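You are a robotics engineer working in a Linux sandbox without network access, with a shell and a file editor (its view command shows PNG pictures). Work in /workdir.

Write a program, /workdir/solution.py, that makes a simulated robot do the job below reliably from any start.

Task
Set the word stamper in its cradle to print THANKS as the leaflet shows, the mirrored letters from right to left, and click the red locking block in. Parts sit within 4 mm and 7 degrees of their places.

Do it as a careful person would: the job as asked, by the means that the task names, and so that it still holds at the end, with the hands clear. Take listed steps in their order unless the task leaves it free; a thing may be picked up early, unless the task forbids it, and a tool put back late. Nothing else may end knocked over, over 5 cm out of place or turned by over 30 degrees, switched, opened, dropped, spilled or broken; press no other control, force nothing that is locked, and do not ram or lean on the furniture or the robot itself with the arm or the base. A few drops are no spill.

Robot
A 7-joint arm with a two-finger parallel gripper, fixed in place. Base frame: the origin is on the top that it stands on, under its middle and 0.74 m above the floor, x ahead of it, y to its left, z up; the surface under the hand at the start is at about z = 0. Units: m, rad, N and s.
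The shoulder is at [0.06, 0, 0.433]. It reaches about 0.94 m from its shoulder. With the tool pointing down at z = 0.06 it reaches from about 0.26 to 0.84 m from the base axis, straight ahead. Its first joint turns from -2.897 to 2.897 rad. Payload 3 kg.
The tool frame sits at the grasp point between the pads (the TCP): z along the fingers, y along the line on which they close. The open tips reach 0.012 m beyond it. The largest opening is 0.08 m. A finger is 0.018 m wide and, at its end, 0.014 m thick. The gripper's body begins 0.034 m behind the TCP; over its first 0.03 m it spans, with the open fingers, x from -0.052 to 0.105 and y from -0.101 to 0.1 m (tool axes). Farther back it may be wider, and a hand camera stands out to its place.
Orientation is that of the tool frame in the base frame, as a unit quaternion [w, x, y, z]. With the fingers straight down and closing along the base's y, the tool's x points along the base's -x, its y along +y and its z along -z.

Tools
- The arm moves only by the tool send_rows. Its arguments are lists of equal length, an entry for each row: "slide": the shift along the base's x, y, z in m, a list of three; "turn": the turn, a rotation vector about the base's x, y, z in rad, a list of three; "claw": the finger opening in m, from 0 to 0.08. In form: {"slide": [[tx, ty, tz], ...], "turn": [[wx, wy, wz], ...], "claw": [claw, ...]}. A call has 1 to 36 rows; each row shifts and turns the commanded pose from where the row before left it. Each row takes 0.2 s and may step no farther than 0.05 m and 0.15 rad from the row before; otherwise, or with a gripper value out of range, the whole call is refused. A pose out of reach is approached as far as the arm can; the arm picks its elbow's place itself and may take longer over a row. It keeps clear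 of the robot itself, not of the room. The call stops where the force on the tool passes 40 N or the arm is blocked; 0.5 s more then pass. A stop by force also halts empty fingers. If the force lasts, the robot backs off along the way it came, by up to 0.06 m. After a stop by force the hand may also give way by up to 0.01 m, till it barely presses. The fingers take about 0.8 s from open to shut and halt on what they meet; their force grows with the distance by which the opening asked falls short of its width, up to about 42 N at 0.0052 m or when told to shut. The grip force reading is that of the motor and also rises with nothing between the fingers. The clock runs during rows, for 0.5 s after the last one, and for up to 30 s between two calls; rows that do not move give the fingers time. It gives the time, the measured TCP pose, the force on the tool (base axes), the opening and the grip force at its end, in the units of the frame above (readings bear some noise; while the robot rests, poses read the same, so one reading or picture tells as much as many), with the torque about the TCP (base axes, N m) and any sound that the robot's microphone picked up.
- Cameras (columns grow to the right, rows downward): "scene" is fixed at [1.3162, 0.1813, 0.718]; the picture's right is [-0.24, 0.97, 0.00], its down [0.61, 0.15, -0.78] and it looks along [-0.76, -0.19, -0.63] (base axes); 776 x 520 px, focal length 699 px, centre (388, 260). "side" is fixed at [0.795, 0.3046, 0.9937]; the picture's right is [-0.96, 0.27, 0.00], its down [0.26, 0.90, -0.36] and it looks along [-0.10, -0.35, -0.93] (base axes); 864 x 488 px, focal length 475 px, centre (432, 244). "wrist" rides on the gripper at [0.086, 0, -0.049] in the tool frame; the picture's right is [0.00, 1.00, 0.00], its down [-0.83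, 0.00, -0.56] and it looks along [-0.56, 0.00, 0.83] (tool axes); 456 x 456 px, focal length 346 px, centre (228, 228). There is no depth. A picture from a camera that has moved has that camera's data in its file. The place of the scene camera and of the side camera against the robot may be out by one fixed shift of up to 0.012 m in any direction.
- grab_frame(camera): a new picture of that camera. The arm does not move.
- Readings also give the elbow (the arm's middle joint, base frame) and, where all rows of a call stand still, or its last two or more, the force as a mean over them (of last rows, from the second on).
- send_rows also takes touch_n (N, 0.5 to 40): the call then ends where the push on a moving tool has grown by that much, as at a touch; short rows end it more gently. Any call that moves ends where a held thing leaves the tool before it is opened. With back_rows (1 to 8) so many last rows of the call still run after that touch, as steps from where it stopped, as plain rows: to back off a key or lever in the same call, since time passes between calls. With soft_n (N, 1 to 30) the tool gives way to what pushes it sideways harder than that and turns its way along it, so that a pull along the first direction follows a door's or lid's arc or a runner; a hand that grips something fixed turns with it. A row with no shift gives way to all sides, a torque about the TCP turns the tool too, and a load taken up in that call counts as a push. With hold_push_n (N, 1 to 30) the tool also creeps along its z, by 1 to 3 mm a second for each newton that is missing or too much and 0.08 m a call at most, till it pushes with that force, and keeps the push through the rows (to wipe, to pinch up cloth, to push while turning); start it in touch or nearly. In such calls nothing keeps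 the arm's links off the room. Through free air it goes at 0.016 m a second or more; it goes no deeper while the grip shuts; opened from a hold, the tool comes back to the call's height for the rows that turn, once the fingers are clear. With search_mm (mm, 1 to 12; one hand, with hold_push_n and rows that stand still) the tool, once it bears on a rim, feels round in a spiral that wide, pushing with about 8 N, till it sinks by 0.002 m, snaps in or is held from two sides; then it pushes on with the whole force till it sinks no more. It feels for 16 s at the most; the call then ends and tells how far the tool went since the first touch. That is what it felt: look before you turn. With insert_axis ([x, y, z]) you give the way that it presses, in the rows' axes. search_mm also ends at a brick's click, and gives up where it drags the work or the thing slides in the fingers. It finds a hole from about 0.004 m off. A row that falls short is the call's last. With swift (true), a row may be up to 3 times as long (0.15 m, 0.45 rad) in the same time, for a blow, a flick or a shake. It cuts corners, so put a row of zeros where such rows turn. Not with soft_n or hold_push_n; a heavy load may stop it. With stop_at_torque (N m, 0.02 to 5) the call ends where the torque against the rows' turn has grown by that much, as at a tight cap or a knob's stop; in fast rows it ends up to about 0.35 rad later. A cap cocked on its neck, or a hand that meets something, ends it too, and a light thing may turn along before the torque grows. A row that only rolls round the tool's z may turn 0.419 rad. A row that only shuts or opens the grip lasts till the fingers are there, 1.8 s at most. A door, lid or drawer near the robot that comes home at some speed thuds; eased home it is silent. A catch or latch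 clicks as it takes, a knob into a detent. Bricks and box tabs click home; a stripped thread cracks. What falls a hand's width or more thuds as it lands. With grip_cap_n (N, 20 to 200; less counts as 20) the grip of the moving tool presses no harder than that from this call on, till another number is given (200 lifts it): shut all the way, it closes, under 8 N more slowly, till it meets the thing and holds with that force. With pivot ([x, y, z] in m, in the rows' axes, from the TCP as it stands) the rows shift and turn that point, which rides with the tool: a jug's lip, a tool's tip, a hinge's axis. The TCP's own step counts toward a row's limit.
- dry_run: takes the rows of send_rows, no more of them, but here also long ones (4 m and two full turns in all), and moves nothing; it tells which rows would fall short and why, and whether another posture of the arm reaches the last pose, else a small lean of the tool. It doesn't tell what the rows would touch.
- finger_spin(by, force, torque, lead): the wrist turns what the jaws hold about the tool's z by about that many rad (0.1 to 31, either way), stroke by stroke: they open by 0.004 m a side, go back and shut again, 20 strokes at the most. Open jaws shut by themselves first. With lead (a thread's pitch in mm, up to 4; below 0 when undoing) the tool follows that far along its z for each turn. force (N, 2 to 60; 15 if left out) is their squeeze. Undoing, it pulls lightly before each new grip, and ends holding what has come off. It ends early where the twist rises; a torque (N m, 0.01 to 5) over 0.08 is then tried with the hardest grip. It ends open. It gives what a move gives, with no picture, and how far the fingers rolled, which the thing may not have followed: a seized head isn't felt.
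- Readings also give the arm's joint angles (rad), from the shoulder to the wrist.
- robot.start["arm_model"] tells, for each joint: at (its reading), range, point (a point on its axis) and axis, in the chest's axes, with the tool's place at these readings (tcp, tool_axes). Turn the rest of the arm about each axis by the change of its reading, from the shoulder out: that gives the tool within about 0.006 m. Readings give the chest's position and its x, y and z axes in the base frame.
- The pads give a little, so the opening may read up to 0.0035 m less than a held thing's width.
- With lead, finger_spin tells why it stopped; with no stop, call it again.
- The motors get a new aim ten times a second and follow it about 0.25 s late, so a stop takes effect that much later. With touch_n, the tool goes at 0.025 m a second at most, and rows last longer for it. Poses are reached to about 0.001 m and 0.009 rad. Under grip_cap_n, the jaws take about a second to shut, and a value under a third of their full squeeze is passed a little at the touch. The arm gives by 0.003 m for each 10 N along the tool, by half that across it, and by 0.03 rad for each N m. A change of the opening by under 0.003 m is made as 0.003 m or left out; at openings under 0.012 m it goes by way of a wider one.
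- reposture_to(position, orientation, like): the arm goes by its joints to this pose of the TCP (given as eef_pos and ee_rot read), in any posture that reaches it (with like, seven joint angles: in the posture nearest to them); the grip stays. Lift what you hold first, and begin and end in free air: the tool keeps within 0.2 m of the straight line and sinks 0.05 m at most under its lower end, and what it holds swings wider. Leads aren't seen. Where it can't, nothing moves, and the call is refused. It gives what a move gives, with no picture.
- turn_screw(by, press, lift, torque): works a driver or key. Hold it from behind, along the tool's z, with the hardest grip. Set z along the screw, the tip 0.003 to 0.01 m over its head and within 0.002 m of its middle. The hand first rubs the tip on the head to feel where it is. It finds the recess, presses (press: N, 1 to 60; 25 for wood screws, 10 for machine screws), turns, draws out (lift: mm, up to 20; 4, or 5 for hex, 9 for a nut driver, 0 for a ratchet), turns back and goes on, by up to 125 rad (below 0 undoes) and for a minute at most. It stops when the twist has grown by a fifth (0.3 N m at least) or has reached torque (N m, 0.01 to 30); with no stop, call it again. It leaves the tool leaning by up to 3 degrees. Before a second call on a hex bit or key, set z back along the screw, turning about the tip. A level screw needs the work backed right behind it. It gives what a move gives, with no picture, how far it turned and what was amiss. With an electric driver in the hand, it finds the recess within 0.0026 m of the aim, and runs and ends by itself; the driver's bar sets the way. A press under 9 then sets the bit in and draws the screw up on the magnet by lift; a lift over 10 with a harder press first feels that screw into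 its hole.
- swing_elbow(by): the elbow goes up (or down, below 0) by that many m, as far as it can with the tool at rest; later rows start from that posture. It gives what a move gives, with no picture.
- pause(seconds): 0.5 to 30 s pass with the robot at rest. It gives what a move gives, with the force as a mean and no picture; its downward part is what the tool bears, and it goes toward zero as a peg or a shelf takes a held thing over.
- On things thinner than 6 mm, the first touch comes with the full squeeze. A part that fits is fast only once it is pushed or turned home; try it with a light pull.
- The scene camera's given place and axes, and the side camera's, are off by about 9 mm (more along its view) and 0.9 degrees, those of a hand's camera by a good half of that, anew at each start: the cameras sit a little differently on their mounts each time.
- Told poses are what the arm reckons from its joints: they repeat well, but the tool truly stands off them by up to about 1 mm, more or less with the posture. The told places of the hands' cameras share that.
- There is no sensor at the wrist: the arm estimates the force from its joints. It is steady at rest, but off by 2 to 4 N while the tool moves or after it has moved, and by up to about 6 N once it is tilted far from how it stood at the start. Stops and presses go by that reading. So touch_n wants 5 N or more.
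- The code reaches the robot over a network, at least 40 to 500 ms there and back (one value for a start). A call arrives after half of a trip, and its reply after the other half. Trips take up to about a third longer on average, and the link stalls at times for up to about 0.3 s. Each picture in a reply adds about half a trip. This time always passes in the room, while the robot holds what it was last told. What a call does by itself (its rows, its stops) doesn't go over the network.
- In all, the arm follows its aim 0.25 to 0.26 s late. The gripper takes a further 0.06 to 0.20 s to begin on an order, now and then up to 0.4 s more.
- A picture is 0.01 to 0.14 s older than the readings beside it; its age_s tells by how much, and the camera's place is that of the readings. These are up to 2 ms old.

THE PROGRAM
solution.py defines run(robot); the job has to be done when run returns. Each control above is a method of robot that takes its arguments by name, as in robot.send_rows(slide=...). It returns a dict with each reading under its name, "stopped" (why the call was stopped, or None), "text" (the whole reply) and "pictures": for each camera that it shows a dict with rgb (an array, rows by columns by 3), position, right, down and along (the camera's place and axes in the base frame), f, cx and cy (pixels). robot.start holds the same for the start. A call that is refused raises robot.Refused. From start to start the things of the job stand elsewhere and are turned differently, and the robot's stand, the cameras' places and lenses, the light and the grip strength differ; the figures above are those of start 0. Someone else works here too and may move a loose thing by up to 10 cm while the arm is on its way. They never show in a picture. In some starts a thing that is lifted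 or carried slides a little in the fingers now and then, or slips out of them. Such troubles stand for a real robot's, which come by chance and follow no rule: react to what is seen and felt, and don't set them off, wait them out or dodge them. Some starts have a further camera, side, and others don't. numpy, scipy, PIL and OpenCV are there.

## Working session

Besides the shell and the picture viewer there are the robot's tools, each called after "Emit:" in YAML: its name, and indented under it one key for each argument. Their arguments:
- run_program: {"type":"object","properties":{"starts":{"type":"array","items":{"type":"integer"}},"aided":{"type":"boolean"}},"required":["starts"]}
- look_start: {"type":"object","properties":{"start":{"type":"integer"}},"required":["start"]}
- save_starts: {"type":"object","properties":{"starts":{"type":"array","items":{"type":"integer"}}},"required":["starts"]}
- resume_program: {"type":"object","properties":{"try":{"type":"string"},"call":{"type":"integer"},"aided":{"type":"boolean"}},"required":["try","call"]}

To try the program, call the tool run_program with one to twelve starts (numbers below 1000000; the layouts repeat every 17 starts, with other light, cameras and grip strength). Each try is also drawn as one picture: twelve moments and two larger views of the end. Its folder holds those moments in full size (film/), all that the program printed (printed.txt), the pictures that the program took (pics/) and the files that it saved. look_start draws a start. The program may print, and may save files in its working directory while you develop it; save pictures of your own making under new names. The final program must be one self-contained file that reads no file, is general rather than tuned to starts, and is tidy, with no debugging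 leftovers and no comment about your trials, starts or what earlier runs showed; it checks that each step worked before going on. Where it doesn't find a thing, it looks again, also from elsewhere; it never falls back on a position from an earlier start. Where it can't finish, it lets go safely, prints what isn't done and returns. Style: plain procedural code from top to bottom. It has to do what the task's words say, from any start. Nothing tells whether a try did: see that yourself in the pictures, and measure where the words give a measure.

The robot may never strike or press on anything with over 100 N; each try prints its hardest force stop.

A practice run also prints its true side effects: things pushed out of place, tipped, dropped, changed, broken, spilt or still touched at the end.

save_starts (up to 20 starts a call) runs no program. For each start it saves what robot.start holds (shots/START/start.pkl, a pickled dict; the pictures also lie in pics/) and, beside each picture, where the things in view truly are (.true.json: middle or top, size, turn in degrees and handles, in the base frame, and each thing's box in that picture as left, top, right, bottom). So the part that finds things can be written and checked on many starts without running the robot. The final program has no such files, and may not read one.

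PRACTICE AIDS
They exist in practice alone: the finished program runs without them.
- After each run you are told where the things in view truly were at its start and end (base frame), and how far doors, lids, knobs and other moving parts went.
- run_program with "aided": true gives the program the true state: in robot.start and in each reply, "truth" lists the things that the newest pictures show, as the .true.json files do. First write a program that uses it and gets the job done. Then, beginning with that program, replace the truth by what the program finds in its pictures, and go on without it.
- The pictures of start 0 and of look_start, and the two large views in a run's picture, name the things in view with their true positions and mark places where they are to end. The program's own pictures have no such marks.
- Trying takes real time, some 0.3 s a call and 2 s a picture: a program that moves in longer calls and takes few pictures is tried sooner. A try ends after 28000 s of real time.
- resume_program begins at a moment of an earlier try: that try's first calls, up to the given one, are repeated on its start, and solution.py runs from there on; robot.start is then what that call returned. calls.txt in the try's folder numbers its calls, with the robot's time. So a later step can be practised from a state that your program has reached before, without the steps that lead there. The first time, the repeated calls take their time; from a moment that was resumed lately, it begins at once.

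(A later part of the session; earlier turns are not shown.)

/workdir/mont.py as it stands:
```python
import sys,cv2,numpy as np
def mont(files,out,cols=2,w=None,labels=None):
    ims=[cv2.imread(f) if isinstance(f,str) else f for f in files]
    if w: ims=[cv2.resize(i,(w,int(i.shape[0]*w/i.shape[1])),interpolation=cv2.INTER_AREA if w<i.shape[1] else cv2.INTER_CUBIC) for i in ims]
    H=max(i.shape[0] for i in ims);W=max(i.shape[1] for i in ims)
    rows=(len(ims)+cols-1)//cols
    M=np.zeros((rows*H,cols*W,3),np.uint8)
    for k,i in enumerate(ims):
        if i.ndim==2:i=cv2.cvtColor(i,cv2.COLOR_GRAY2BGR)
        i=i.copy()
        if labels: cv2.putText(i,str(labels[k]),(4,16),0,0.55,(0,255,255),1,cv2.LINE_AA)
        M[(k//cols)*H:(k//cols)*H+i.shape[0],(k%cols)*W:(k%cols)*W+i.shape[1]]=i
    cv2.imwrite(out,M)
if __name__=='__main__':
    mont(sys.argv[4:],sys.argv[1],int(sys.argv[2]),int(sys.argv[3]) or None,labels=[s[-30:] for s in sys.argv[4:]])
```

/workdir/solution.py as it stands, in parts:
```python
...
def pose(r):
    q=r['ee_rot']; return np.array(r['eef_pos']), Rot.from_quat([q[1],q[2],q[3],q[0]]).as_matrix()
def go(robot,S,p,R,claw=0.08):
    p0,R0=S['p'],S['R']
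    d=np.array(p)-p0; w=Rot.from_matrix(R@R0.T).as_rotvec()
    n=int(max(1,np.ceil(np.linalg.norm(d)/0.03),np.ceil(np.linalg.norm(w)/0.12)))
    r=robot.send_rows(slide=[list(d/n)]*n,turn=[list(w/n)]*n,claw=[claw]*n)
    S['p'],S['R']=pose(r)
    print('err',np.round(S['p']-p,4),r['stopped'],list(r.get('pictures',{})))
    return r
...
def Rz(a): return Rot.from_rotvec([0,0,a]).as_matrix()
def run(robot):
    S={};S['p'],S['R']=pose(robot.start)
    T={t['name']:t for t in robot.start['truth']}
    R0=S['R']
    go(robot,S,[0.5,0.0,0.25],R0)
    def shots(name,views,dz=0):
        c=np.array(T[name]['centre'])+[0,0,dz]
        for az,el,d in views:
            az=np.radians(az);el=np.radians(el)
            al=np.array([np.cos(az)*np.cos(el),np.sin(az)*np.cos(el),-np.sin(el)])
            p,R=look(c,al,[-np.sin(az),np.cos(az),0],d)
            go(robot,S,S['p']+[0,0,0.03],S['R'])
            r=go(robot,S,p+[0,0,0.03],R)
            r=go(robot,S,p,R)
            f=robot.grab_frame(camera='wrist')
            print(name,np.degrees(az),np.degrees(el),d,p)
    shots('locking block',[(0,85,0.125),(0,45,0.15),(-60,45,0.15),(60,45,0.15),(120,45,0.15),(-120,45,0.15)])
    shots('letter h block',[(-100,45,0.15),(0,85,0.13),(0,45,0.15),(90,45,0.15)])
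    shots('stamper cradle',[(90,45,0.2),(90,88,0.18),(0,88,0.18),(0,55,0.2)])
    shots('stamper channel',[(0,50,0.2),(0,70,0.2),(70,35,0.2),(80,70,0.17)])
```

View /workdir/v/a.png

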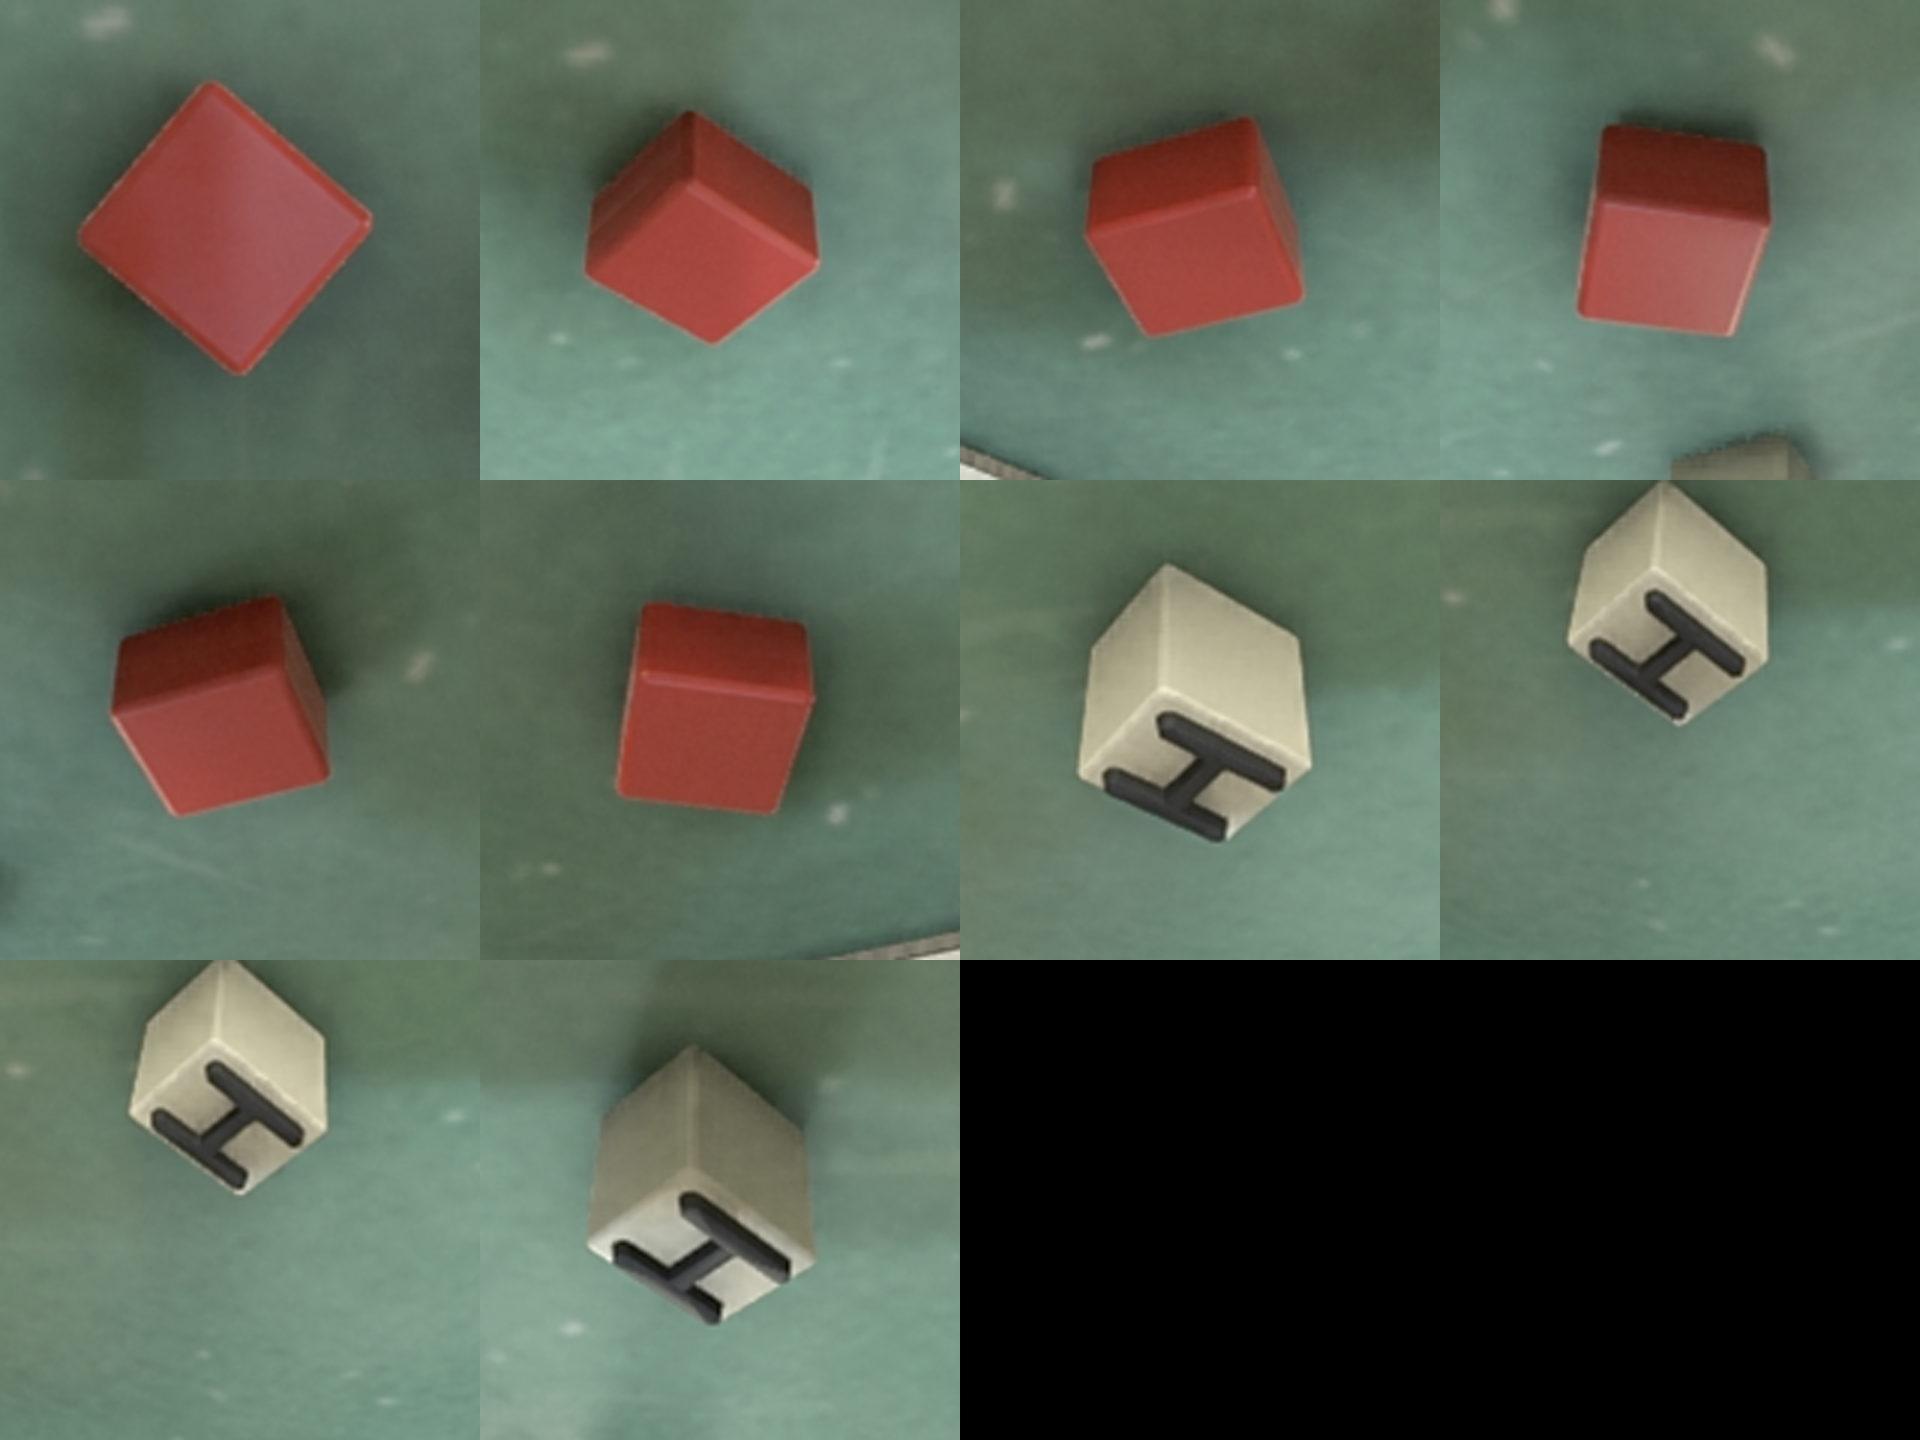

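View /workdir/v/b.png

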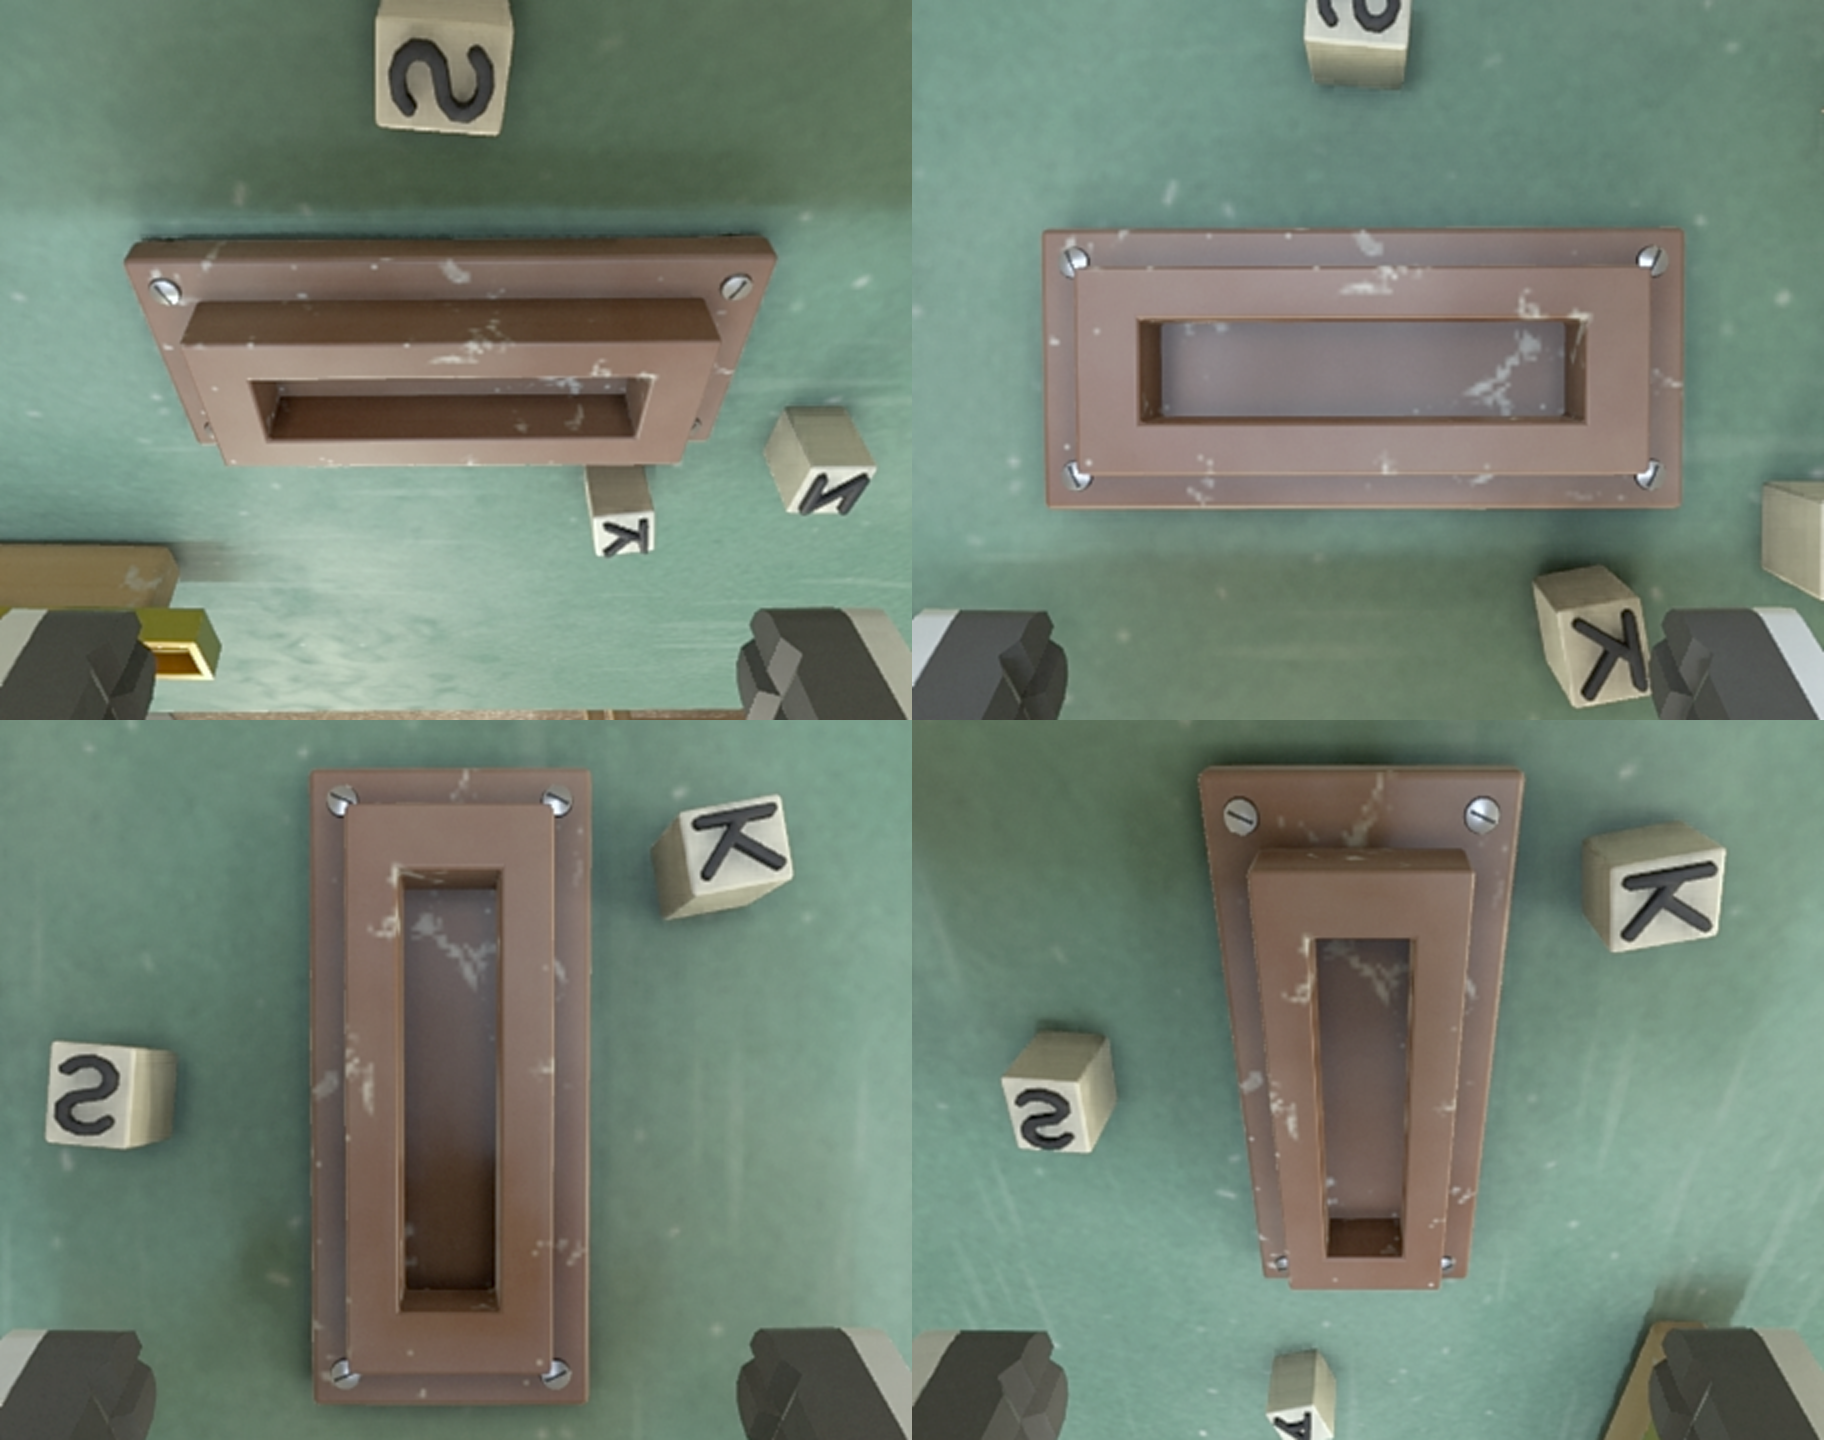

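View /workdir/v/c.png

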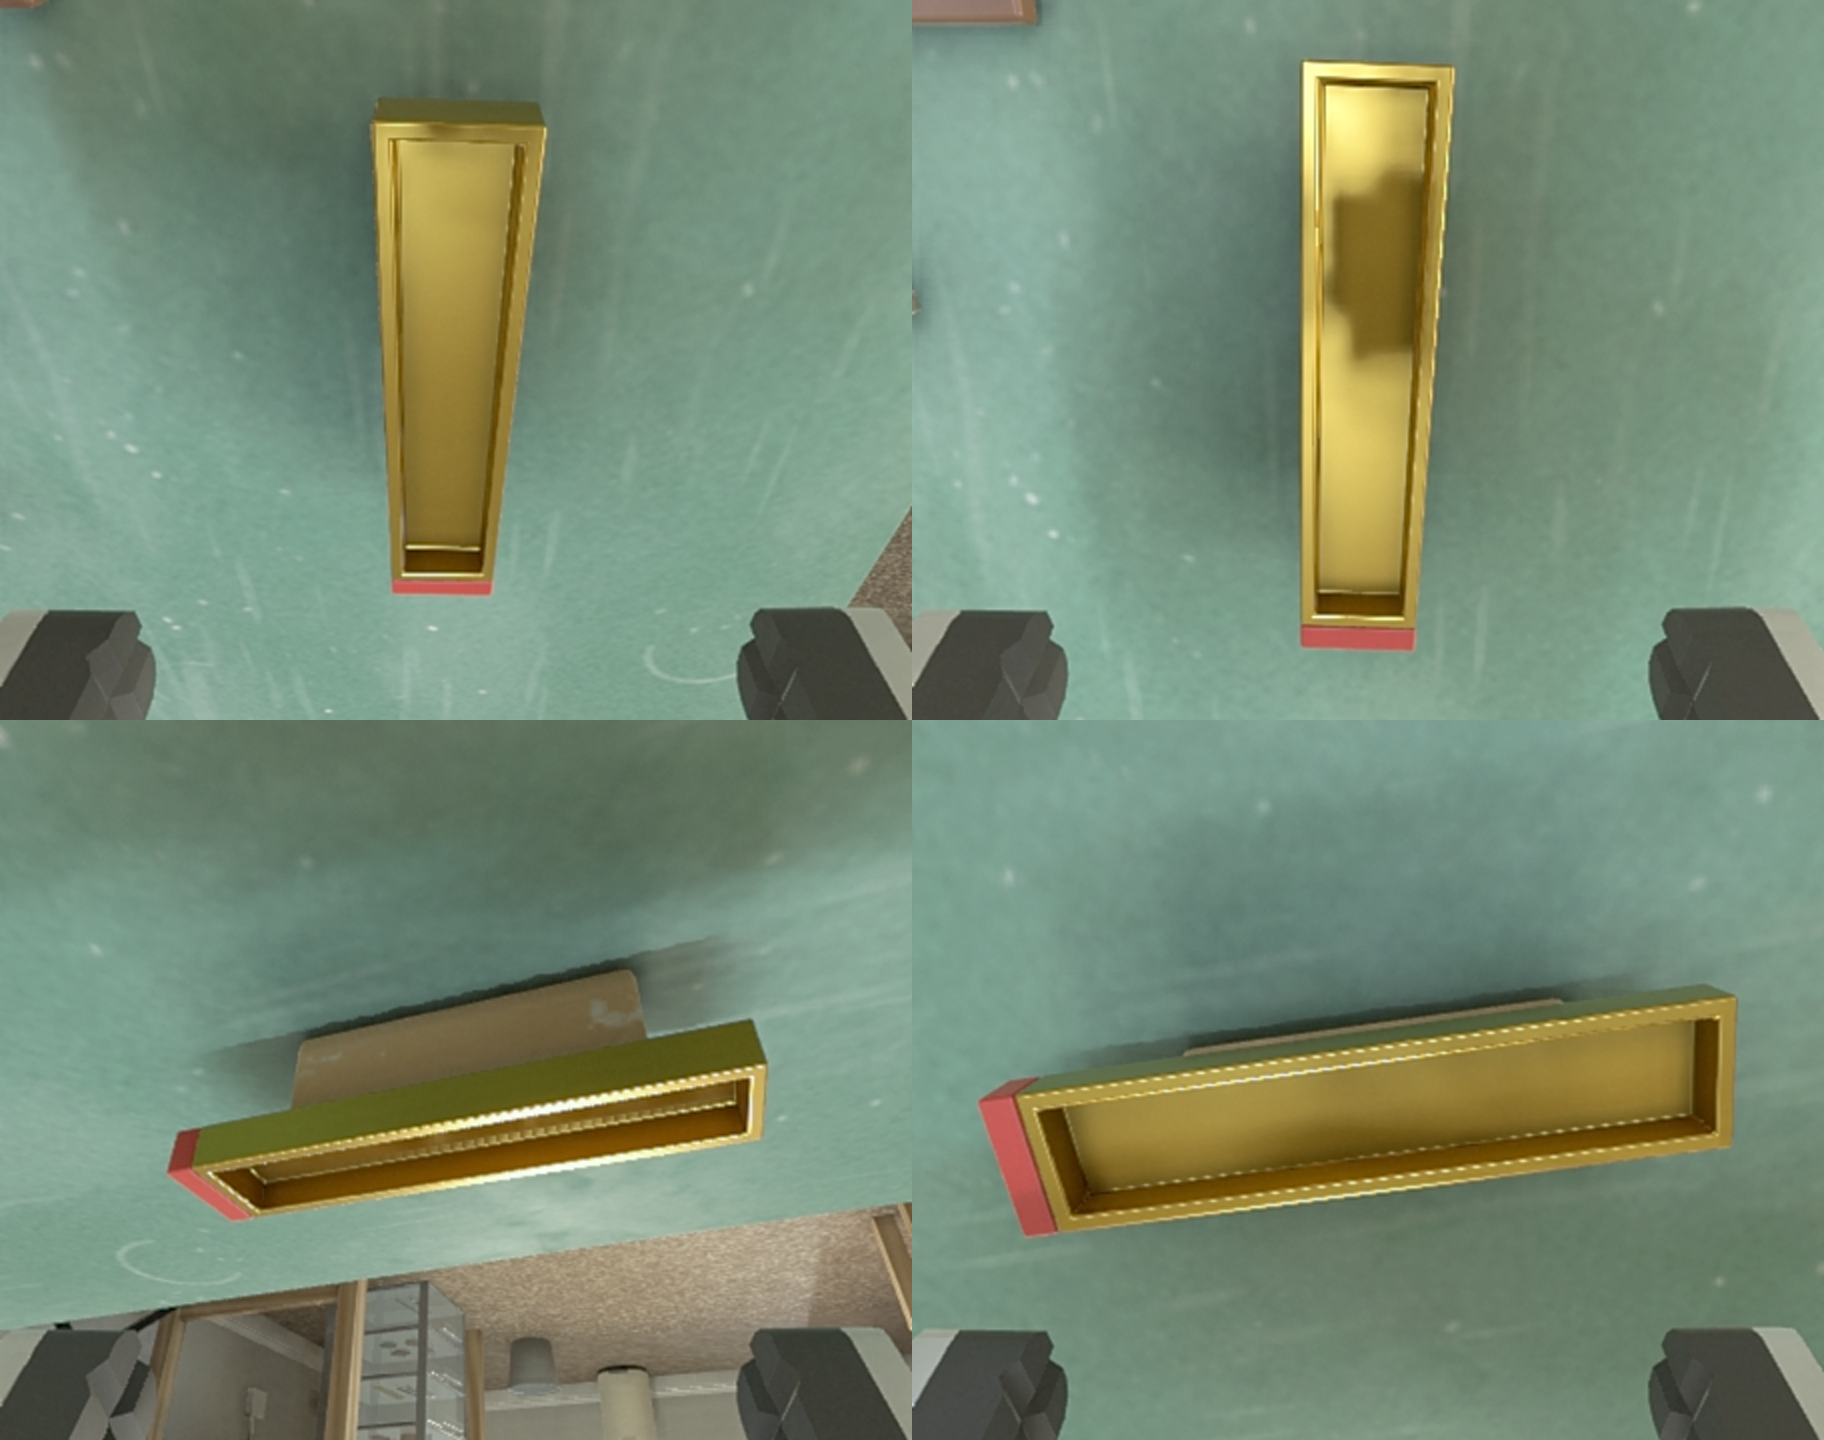

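```bash
cd /workdir; cat > dev0.py <<'E'
import numpy as np, cv2, json, glob, itertools
from scipy.spatial.transform import Rotation as Rot
from scipy.optimize import least_squares
from scipy import ndimage as ndi
def load(f):
    d=json.load(open(f.replace('.png','.json'))); d['rgb']=cv2.imread(f)[:,:,::-1].copy(); return d
def T_(R=None,p=(0,0,0)):
    T=np.eye(4); 
    if R is not None:T[:3,:3]=R
    T[:3,3]=p; return T
def tw(v): return T_(Rot.from_rotvec(v[3:6]).as_matrix(),v[:3])
def camT(d):
    R=np.stack([d['right'],d['down'],d['along']],1); u,s,vt=np.linalg.svd(R); return T_(u@vt,d['position'])
def ap(T,P): return P@T[:3,:3].T+T[:3,3]
def proj(C,f,P,c=227.5,k=0):
    Q=ap(np.linalg.inv(C),P); x=Q[...,:2]/Q[...,2:]; x=x*(1+k*(x**2).sum(-1,keepdims=True)); return x*f+c
def box_edges(lo,hi):
    E=[]
    for ax in range(3):
        o=[i for i in range(3) if i!=ax]
        for s in itertools.product((0,1),(0,1)):
            a=np.array(lo,float);b=np.array(lo,float);b[ax]=hi[ax]
            for i,k in zip(o,s):
                if k:a[i]=b[i]=hi[i]
            E.append((a,b))
    return E
def blocked(P,eye,boxes,m=3e-4):
    out=np.zeros(len(P),bool); D=eye-P
    for lo,hi in boxes:
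        with np.errstate(divide='ignore',invalid='ignore'):
            t0=(np.array(lo)+m-P)/D;t1=(np.array(hi)-m-P)/D
        tn=np.minimum(t0,t1).max(1);tf=np.maximum(t0,t1).min(1)
        out|=(tn<tf)&(tf>0)&(tn<1)
    return out
def search(img,uv,n,rng):
    s=np.arange(-rng-1,rng+1.01,0.25); t=np.stack([-n[:,1],n[:,0]],1)
    prof=0
    for k in (-1.5,-0.5,0.5,1.5):
        X=uv[:,None]+s[None,:,None]*n[:,None]+k*t[:,None]
        prof=prof+cv2.remap(img,X[...,0].astype('f4'),X[...,1].astype('f4'),cv2.INTER_CUBIC,borderMode=cv2.BORDER_REPLICATE)/4
    g=np.linalg.norm(prof[:,6:]-prof[:,:-6],axis=2); ss=s[3:-3]
    i=np.clip(np.argmax(g*np.exp(-0.5*(ss/rng)**2),1),1,len(ss)-2); r=np.arange(len(i))
    a,b,c=g[r,i-1],g[r,i],g[r,i+1]
    return ss[i]+0.25*np.clip(0.5*(a-c)/np.minimum(a-2*b+c,-1e-6),-1,1), b
E
cat > meas.py <<'E'
from dev0 import *
from mont import mont
F=sorted(glob.glob('runs/004_start3/pics/*wrist.png'))[1:]
V=[load(f) for f in F]
for v in V:
    v['C']=camT(v); lab=cv2.cvtColor(v['rgb'].astype('f4')/255,cv2.COLOR_RGB2Lab); lab[...,1:]*=2; v['img']=cv2.GaussianBlur(lab,(0,0),0.6)
P=dict(c0=0,c1=0,c2=0,c3=0,c4=0,c5=0,df=0,k=0, cx=.6,cy=.055,cz=0,ca=np.pi, px=.082,py=.036,pz=.008,bx=.065,by=.023,bz=.03,sx=.051,sy=.012,
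  hx=.7685,hy=.176,hz=0,ha=np.radians(178),tx=.0735,ty=.0165,t0=.03,t1=.044,ix=.0695,iy=.0128,i0=.033,rx=.007,gx=.05,gy=.011)
def model(name,p):
    if name=='c':
        B=[((-p['px'],-p['py'],0),(p['px'],p['py'],p['pz'])),((-p['bx'],-p['by'],p['pz']),(p['bx'],p['by'],p['bz']))]
        H=((-p['sx'],-p['sy'],p['pz']),(p['sx'],p['sy'],p['bz']))
        E=box_edges(*B[0])+box_edges(*B[1])+box_edges(*H)
        lo,hi=B[1]
        O=[B[0],(lo,(hi[0],H[0][1],hi[2])),((lo[0],H[1][1],lo[2]),hi),(lo,(H[0][0],hi[1],hi[2])),((H[1][0],lo[1],lo[2]),hi)]
        return np.array(E),O,tw([p['cx'],p['cy'],p['cz'],0,0,p['ca']])
    if name=='h':
        B=((-p['tx']-p['rx'],-p['ty'],p['t0']),(p['tx'],p['ty'],p['t1']));H=((-p['ix'],-p['iy'],p['i0']),(p['ix'],p['iy'],p['t1']));G=((-p['gx'],-p['gy'],0),(p['gx'],p['gy'],p['t0']))
        E=box_edges(*B)+box_edges(*H)+box_edges(*G)+[(np.array([-p['tx'],-p['ty'],p['t1']]),np.array([-p['tx'],p['ty'],p['t1']]))]
        lo,hi=B
        O=[G,(lo,(hi[0],hi[1],p['i0'])),(lo,(hi[0],H[0][1],hi[2])),((lo[0],H[1][1],lo[2]),hi),(lo,(H[0][0],hi[1],hi[2])),((H[1][0],lo[1],lo[2]),hi)]
        return np.array(E),O,tw([p['hx'],p['hy'],p['cz'],0,0,p['ha']])
def pr(v,p,X,T): return proj(v['C']@tw([p['c%d'%i] for i in range(6)]),v['f']*(1+p['df']),ap(T,X),k=p['k'])
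def fit(name,views,free,ranges):
    for rng in ranges:
        obs=[]
        for v in views:
            E,O,T=model(name,P)
            ei=[];fr=[]
            for i,(a,b) in enumerate(E):
                n=max(2,int(np.linalg.norm(a-b)/0.002)); ei+=[i]*n; fr+=list(np.linspace(.1,.9,n))
            ei=np.array(ei);fr=np.array(fr)[:,None]
            X=E[ei,0]*(1-fr)+E[ei,1]*fr
            eye=ap(np.linalg.inv(T),v['C'][:3,3])
            uv=pr(v,P,X,T);t=pr(v,P,E[ei,1],T)-pr(v,P,E[ei,0],T);t/=np.linalg.norm(t,axis=1)[:,None];n=np.stack([t[:,1],-t[:,0]],1)
            ok=~blocked(X,eye,O,5e-5)&(uv>5).all(1)&(uv<450).all(1)&~((uv[:,1]>335)&(abs(uv[:,0]-228)>135))
            d,g=search(v['img'],uv,n,rng); ok&=g>3
            obs.append((v,ei[ok],fr[ok],(uv+d[:,None]*n)[ok],n[ok]))
        def res(x):
            p=dict(P);p.update(zip(free,x));E,O,T=model(name,p)
            return np.concatenate([((pr(v,p,E[ei,0]*(1-fr)+E[ei,1]*fr,T)-m)*n).sum(1) for v,ei,fr,m,n in obs])
        r=least_squares(res,[P[k] for k in free],loss='cauchy',f_scale=max(.4,rng/6),x_scale=1e-3)
        P.update(zip(free,r.x)); print(rng,np.median(abs(r.fun)))
    print({k:round(float(P[k])*1000,2) for k in free})
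    ims=[]
    for v,ei,fr,m,n in obs:
        E,O,T=model(name,P);im=cv2.resize(v['rgb'][:,:,::-1],None,fx=2,fy=2,interpolation=cv2.INTER_CUBIC)
        for u in pr(v,P,E[ei,0]*(1-fr)+E[ei,1]*fr,T): cv2.circle(im,tuple(((u*2+.5)*16).astype(int)),16,(255,0,255),-1,cv2.LINE_AA,4)
        ims.append(im[80:800])
    return ims
cal=['c%d'%i for i in range(6)]
if __name__=='__main__':
    fit('c',V[10:14],cal+['cx','cy','ca'],[14,10,6,4])
    fit('c',V[10:14],cal+'cx cy ca pz bx by sx sy'.split(),[4,3])
    mont(fit('c',V[10:14],cal+'cx cy cz ca pz bx by sx sy py bz'.split(),[2,2]),'v/b.png')
    fit('h',V[14:],'hx hy ha'.split(),[8,5,3])
    mont(fit('h',V[14:],'hx hy ha tx ty t0 t1 ix iy i0 rx gx gy'.split(),[3,3,2,2]),'v/c.png')
E
python3 meas.py
```

```text
14 0.8713080073380355
10 0.7497276018623584
6 0.6530432818242222
4 0.5909227318094856
{'c0': 3.38, 'c1': 0.16, 'c2': 9.79, 'c3': -6.37, 'c4': -10.88, 'c5': 13.24, 'cx': 600.27, 'cy': 54.72, 'ca': 3130.1}
4 0.5151504660194339
3 0.45466262203434266
{'c0': 3.38, 'c1': 0.28, 'c2': 6.46, 'c3': -5.86, 'c4': -10.02, 'c5': 11.22, 'cx': 599.97, 'cy': 54.91, 'ca': 3131.96, 'pz': 11.34, 'bx': 65.69, 'by': 23.93, 'sx': 51.43, 'sy': 11.9}
2 0.2715632830772631
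2 0.2455513715129788
{'c0': 3.11, 'c1': 2.28, 'c2': 4.2, 'c3': 2.65, 'c4': -8.38, 'c5': 8.23, 'cx': 600.0, 'cy': 54.99, 'cz': 1.26, 'ca': 3135.16, 'pz': 12.26, 'bx': 66.23, 'by': 24.2, 'sx': 51.61, 'sy': 12.06, 'py': 35.98, 'bz': 29.97}
8 0.9638964768261727
5 0.5888416719604923
3 0.5317472782382513
{'hx': 767.61, 'hy': 176.61, 'ha': 3098.33}
3 0.3861364924805961
3 0.3719187736448151
2 0.339881303327653
2 0.340017919977946
{'hx': 767.54, 'hy': 176.56, 'ha': 3098.19, 'tx': 73.63, 'ty': 16.45, 't0': 30.57, 't1': 44.0, 'ix': 69.95, 'iy': 12.71, 'i0': 34.72, 'rx': 8.29, 'gx': 50.36, 'gy': 10.58}
```

```bash
cd /workdir; python3 mont.py v/a.png 2 1000 v/b.png v/c.png
```

```text
(no output)
```

View /workdir/v/a.png

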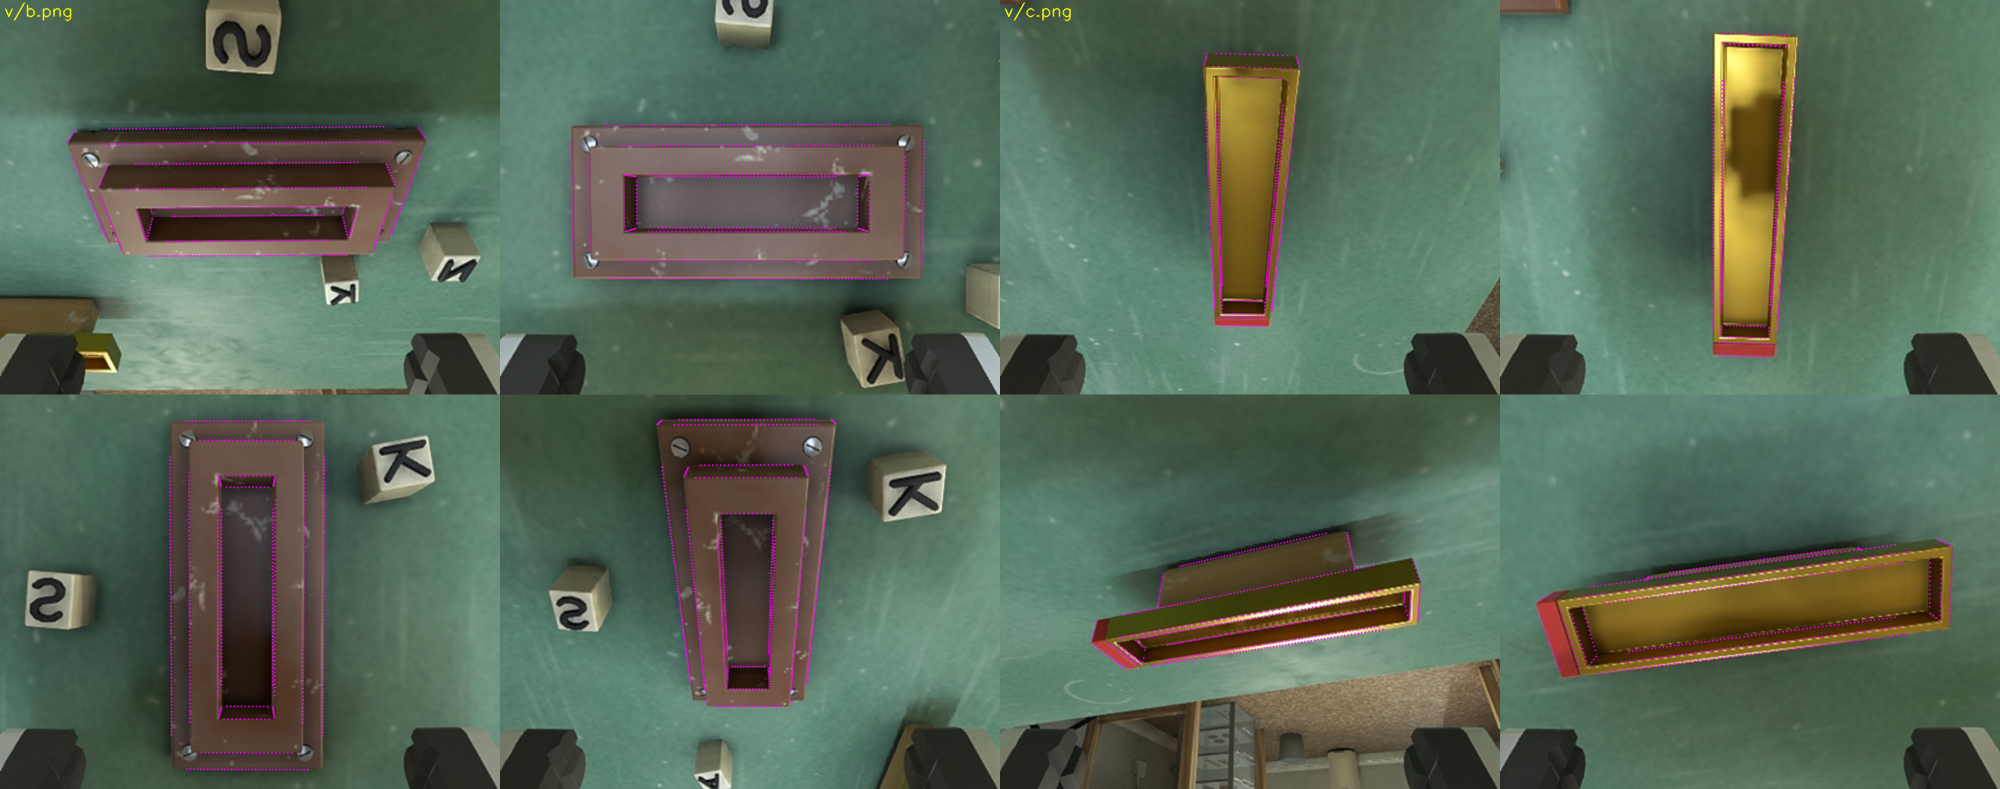

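```bash
cd /workdir; python3 - <<'E'
s=open('solution.py').read()
s=s[:s.index('def run(robot)')]
s+='''
def run(robot):
    S={};S['p'],S['R']=pose(robot.start)
    T={t['name']:t for t in robot.start['truth']}
    R0=S['R']
    go(robot,S,[0.6,0.05,0.12],R0)
    def step(d,n=1,still=0,w=(0,0,0),**k):
        r=robot.send_rows(slide=[list(np.array(d)/n)]*n+[[0,0,0]]*still,turn=[list(np.array(w)/n)]*n+[[0,0,0]]*still,claw=[0.03]*(n+still),**k)
        p,R=pose(r)
        print(np.array(d)*1000,n,still,'->',np.round((p-S['p'])*1000,1),np.round(p*1000,1),np.round(Rot.from_matrix(R@R0.T).as_rotvec(),3),r['wrist_force'],r['opening'],r['time'])
        S['p'],S['R']=p,R
        return r
    for i in range(3): step([0,0,0],2)
    for i in range(5): step([0,0.0003,0])
    for i in range(5): step([0,-0.0003,0],1,2)
    for i in range(4): step([0.0005,0,0],1,2)
    for i in range(4): step([0,0,-0.01],3,2)
    for i in range(4): step([0,0,0.01],3,0)
    for i in range(3): step([0,0,-0.01],5,0,touch_n=6)
    for i in range(3): step([0,0,0],1,0,w=(0,0.004,0))
    r=step([0,0,0.03],2); print(r['text'], list(r))
    r=robot.dry_run(slide=[[0.24,0,-0.07]],turn=[[0,0,0]],claw=[0.03]); print(r)
    r=robot.dry_run(slide=[[0.29,0,-0.07]],turn=[[0,0,0]],claw=[0.03]); print(r)
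    r=robot.dry_run(slide=[[0.29,0,-0.07]],turn=[[0,-0.3,0]],claw=[0.03]); print(r)
    r=robot.dry_run(slide=[[0.305,0,-0.07]],turn=[[0,-0.5,0]],claw=[0.03]); print(r)
    r=robot.dry_run(slide=[[-0.3,0,-0.09]],turn=[[0,0,0]],claw=[0.03]); print(r)
    sc=robot.start['pictures']['side'];print(sc['position'],sc['along'],sc['right'])
    sc=robot.start['pictures']['scene'];print(sc['position'],sc['along'],sc['right'])
    for cam,d in (('scene',0.45),):
        sc=robot.start['pictures'][cam]
        p=sc['position']+sc['along']*d
        a=np.arctan2(sc['along'][1],sc['along'][0])+np.pi
        for yaw in (a+np.pi/2,a):
            y=sc['along'];z=sc['down'];x=np.cross(y,z)
            R=np.stack([x,y,z],1)
            if yaw==a: R=R@Rz(np.pi/2)
            if Rot.from_matrix(R@R0.T).magnitude()>2: R=R@Rz(np.pi)
            go(robot,S,p+0.03*z,R,0.03)
            robot.grab_frame(camera=cam)
            print(S)
'''
open('solution.py','w').write(s)
import pickle,numpy as np
for k in [0,1,2,3,4,5,6,7,8,9,10,11,12,13,14,16]:
    c=pickle.load(open(f'shots/{k}/start.pkl','rb'))['pictures']['scene'];print(k,c['position'],np.round(c['position']+0.45*c['along'],2))
E
```

```text
0 [1.3162 0.1813 0.718 ] [0.98 0.1  0.44]
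1 [0.6033 0.982  0.7466] [0.52 0.67 0.43]
2 [-0.3355  0.3166  0.6066] [0.05 0.39 0.38]
3 [0.1676 0.3274 0.8532] [0.41 0.21 0.49]
4 [-0.066   0.4684  0.912 ] [0.2  0.27 0.61]
5 [-0.0618  0.3414  0.8279] [0.21 0.38 0.47]
6 [1.1742 0.177  0.7425] [0.89 0.05 0.41]
7 [ 0.9001 -0.6824  0.7677] [ 0.62 -0.57  0.44]
8 [1.1401 0.0171 0.8056] [ 0.88 -0.01  0.44]
9 [1.2311 0.2713 0.7832] [0.92 0.19 0.47]
10 [0.9522 1.1468 0.9472] [0.79 0.86 0.64]
11 [0.1233 0.2872 0.8683] [0.36 0.15 0.51]
12 [1.0529 0.3367 0.7984] [0.83 0.16 0.45]
13 [0.3094 0.655  0.6609] [0.54 0.37 0.41]
14 [ 1.1987 -0.4367  0.6554] [ 0.84 -0.38  0.39]
16 [-0.3564  0.9499  0.6468] [-0.1   0.7   0.37]
```

Emit:
run_program:
  starts: [3]
  aided: true

```text
start 3: the program ran to its end; ended at 54 s after 42 calls; force stops 0; side effects: none; picture: runs/005_start3/film.png
truly, at the start (base frame, m): stamper channel middle [0.772, 0.176, 0.022], turned 178.0 degrees; letter t block middle [0.363, -0.032, 0.014], turned 15.0 degrees; letter h block middle [0.462, -0.012, 0.014], turned 44.0 degrees; letter a block middle [0.75, 0.029, 0.014], turned -73.0 degrees; letter n block middle [0.482, 0.098, 0.014], turned 180.0 degrees; letter k block middle [0.542, 0.122, 0.014], turned -170.0 degrees; letter s block middle [0.601, -0.03, 0.014], turned 85.0 degrees; locking block middle [0.576, -0.1, 0.008], turned 139.0 degrees; stamper leaflet middle [0.636, -0.284, 0.133], turned 170.0 degrees; letter r block middle [0.29, 0.005, 0.014], turned -175.0 degrees; letter y block middle [0.35, 0.07, 0.014], turned 5.0 degrees; stamper cradle middle [0.6, 0.055, 0.015], turned 180.0 degrees
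truly, at the end (base frame, m): stamper channel middle [0.772, 0.176, 0.022], turned 178.0 degrees; letter t block middle [0.363, -0.032, 0.014], turned 15.0 degrees; letter h block middle [0.462, -0.012, 0.014], turned 44.0 degrees; letter a block middle [0.75, 0.029, 0.014], turned -73.0 degrees; letter n block middle [0.482, 0.098, 0.014], turned 180.0 degrees; letter k block middle [0.542, 0.122, 0.014], turned -170.0 degrees; letter s block middle [0.601, -0.03, 0.014], turned 85.0 degrees; locking block middle [0.576, -0.1, 0.008], turned 139.0 degrees
 'centre': [0.772, 0.176, 0.022], 'size': [0.154, 0.033, 0.044], 'yaw': 178.0, 'tilt': 0, 'foot_top_z': [0.0, 0.044]}, {'name': 'letter t block', 'centre': [0.363, -0.032, 0.014], 'size': [0.02, 0.024, 0.028], 'yaw': 15.0, 'tilt': 0, 'foot_top_z': [0.0, 0.029]}, {'name': 'letter h block', 'centre': [0.462, -0.012, 0.014], 'size': [0.02, 0.024, 0.028], 'yaw': 44.0, 'tilt': 0, 'foot_top_z': [0.0, 0.029]}, {'name': 'letter a block', 'centre': [0.75, 0.029, 0.014], 'size': [0.02, 0.024, 0.028], 'yaw': -73.0, 'tilt': 0, 'foot_top_z': [0.0, 0.029]}, {'name': 'letter n block', 'centre': [0.482, 0.098, 0.014], 'size': [0.02, 0.024, 0.028], 'yaw': 180.0, 'tilt': 0, 'foot_top_z': [0.0, 0.029]}, {'name': 'letter k block', 'centre': [0.542, 0.122, 0.014], 'size': [0.02, 0.024, 0.028], 'yaw': -170.0, 'tilt': 0, 'foot_top_z': [0.0, 0.029]}, {'name': 'letter s block', 'centre': [0.601, -0.03, 0.014], 'size': [0.02, 0.024, 0.028], 'yaw': 85.0, 'tilt': 0, 'foot_top_z': [0.0, 0.029]}, {'name': 'locking block', 'centre': [0.576, -0.1, 0.008], 'size': [0.016, 0.024, 0.023], 'yaw': 139.0, 'tilt': 90, 'foot_top_z': [0.0, 0.016]}, {'name': 'stamper cradle', 'centre': [0.6, 0.055, 0.015], 'size': [0.164, 0.072, 0.03], 'yaw': 180.0, 'tilt':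 0, 'foot_top_z': [0.0, 0.03]}, {'name': 'letter e block', 'centre': [0.84, -0.005, 0.014], 'size': [0.02, 0.024, 0.028], 'yaw': 180.0, 'tilt': 0, 'foot_top_z': [0.0, 0.029]}, {'name': 'letter y block', 'centre': [0.35, 0.07, 0.014], 'size': [0.02, 0.024, 0.028], 'yaw': 5.0, 'tilt': 0, 'foot_top_z': [0.0, 0.029]}, {'name': 'stamper leaflet', 'centre': [0.636, -0.284, 0.133], 'size': [0.42, 0.193, 0.265], 'yaw': 170.0, 'tilt': 0, 'foot_top_z': [0.0, 0.265]}, {'name': 'letter r block', 'centre': [0.29, 0.005, 0.014], 'size': [0.02, 0.024, 0.028], 'yaw': -175.0, 'tilt': 0, 'foot_top_z': [0.0, 0.029]}], 'pictures': {}}
[0.7316 0.3781 1.3215] [-0.0483 -0.2061 -0.9773] [-0.9737  0.228   0.    ]
[0.1676 0.3274 0.8532] [ 0.533  -0.2668 -0.8029] [-0.4476 -0.8942  0.    ]
err [-0.0004  0.0002 -0.0003] None []
{'p': array([0.3855, 0.2183, 0.4737]), 'R': array([[-4.46874375e-01, -5.34031916e-01, -7.17713874e-01],
       [-8.94596648e-01,  2.66440027e-01,  3.58756949e-01],
       [-3.59956805e-04,  8.02383714e-01, -5.96808383e-01]])}
err [-0.0003 -0.0001 -0.0005] None []
{'p': array([0.3856, 0.218 , 0.4735]), 'R': array([[-0.53207529,  0.44919115, -0.71772083],
       [ 0.27078507,  0.89342825,  0.35841514],
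       [ 0.80222898, -0.00364425, -0.59700535]])}
```

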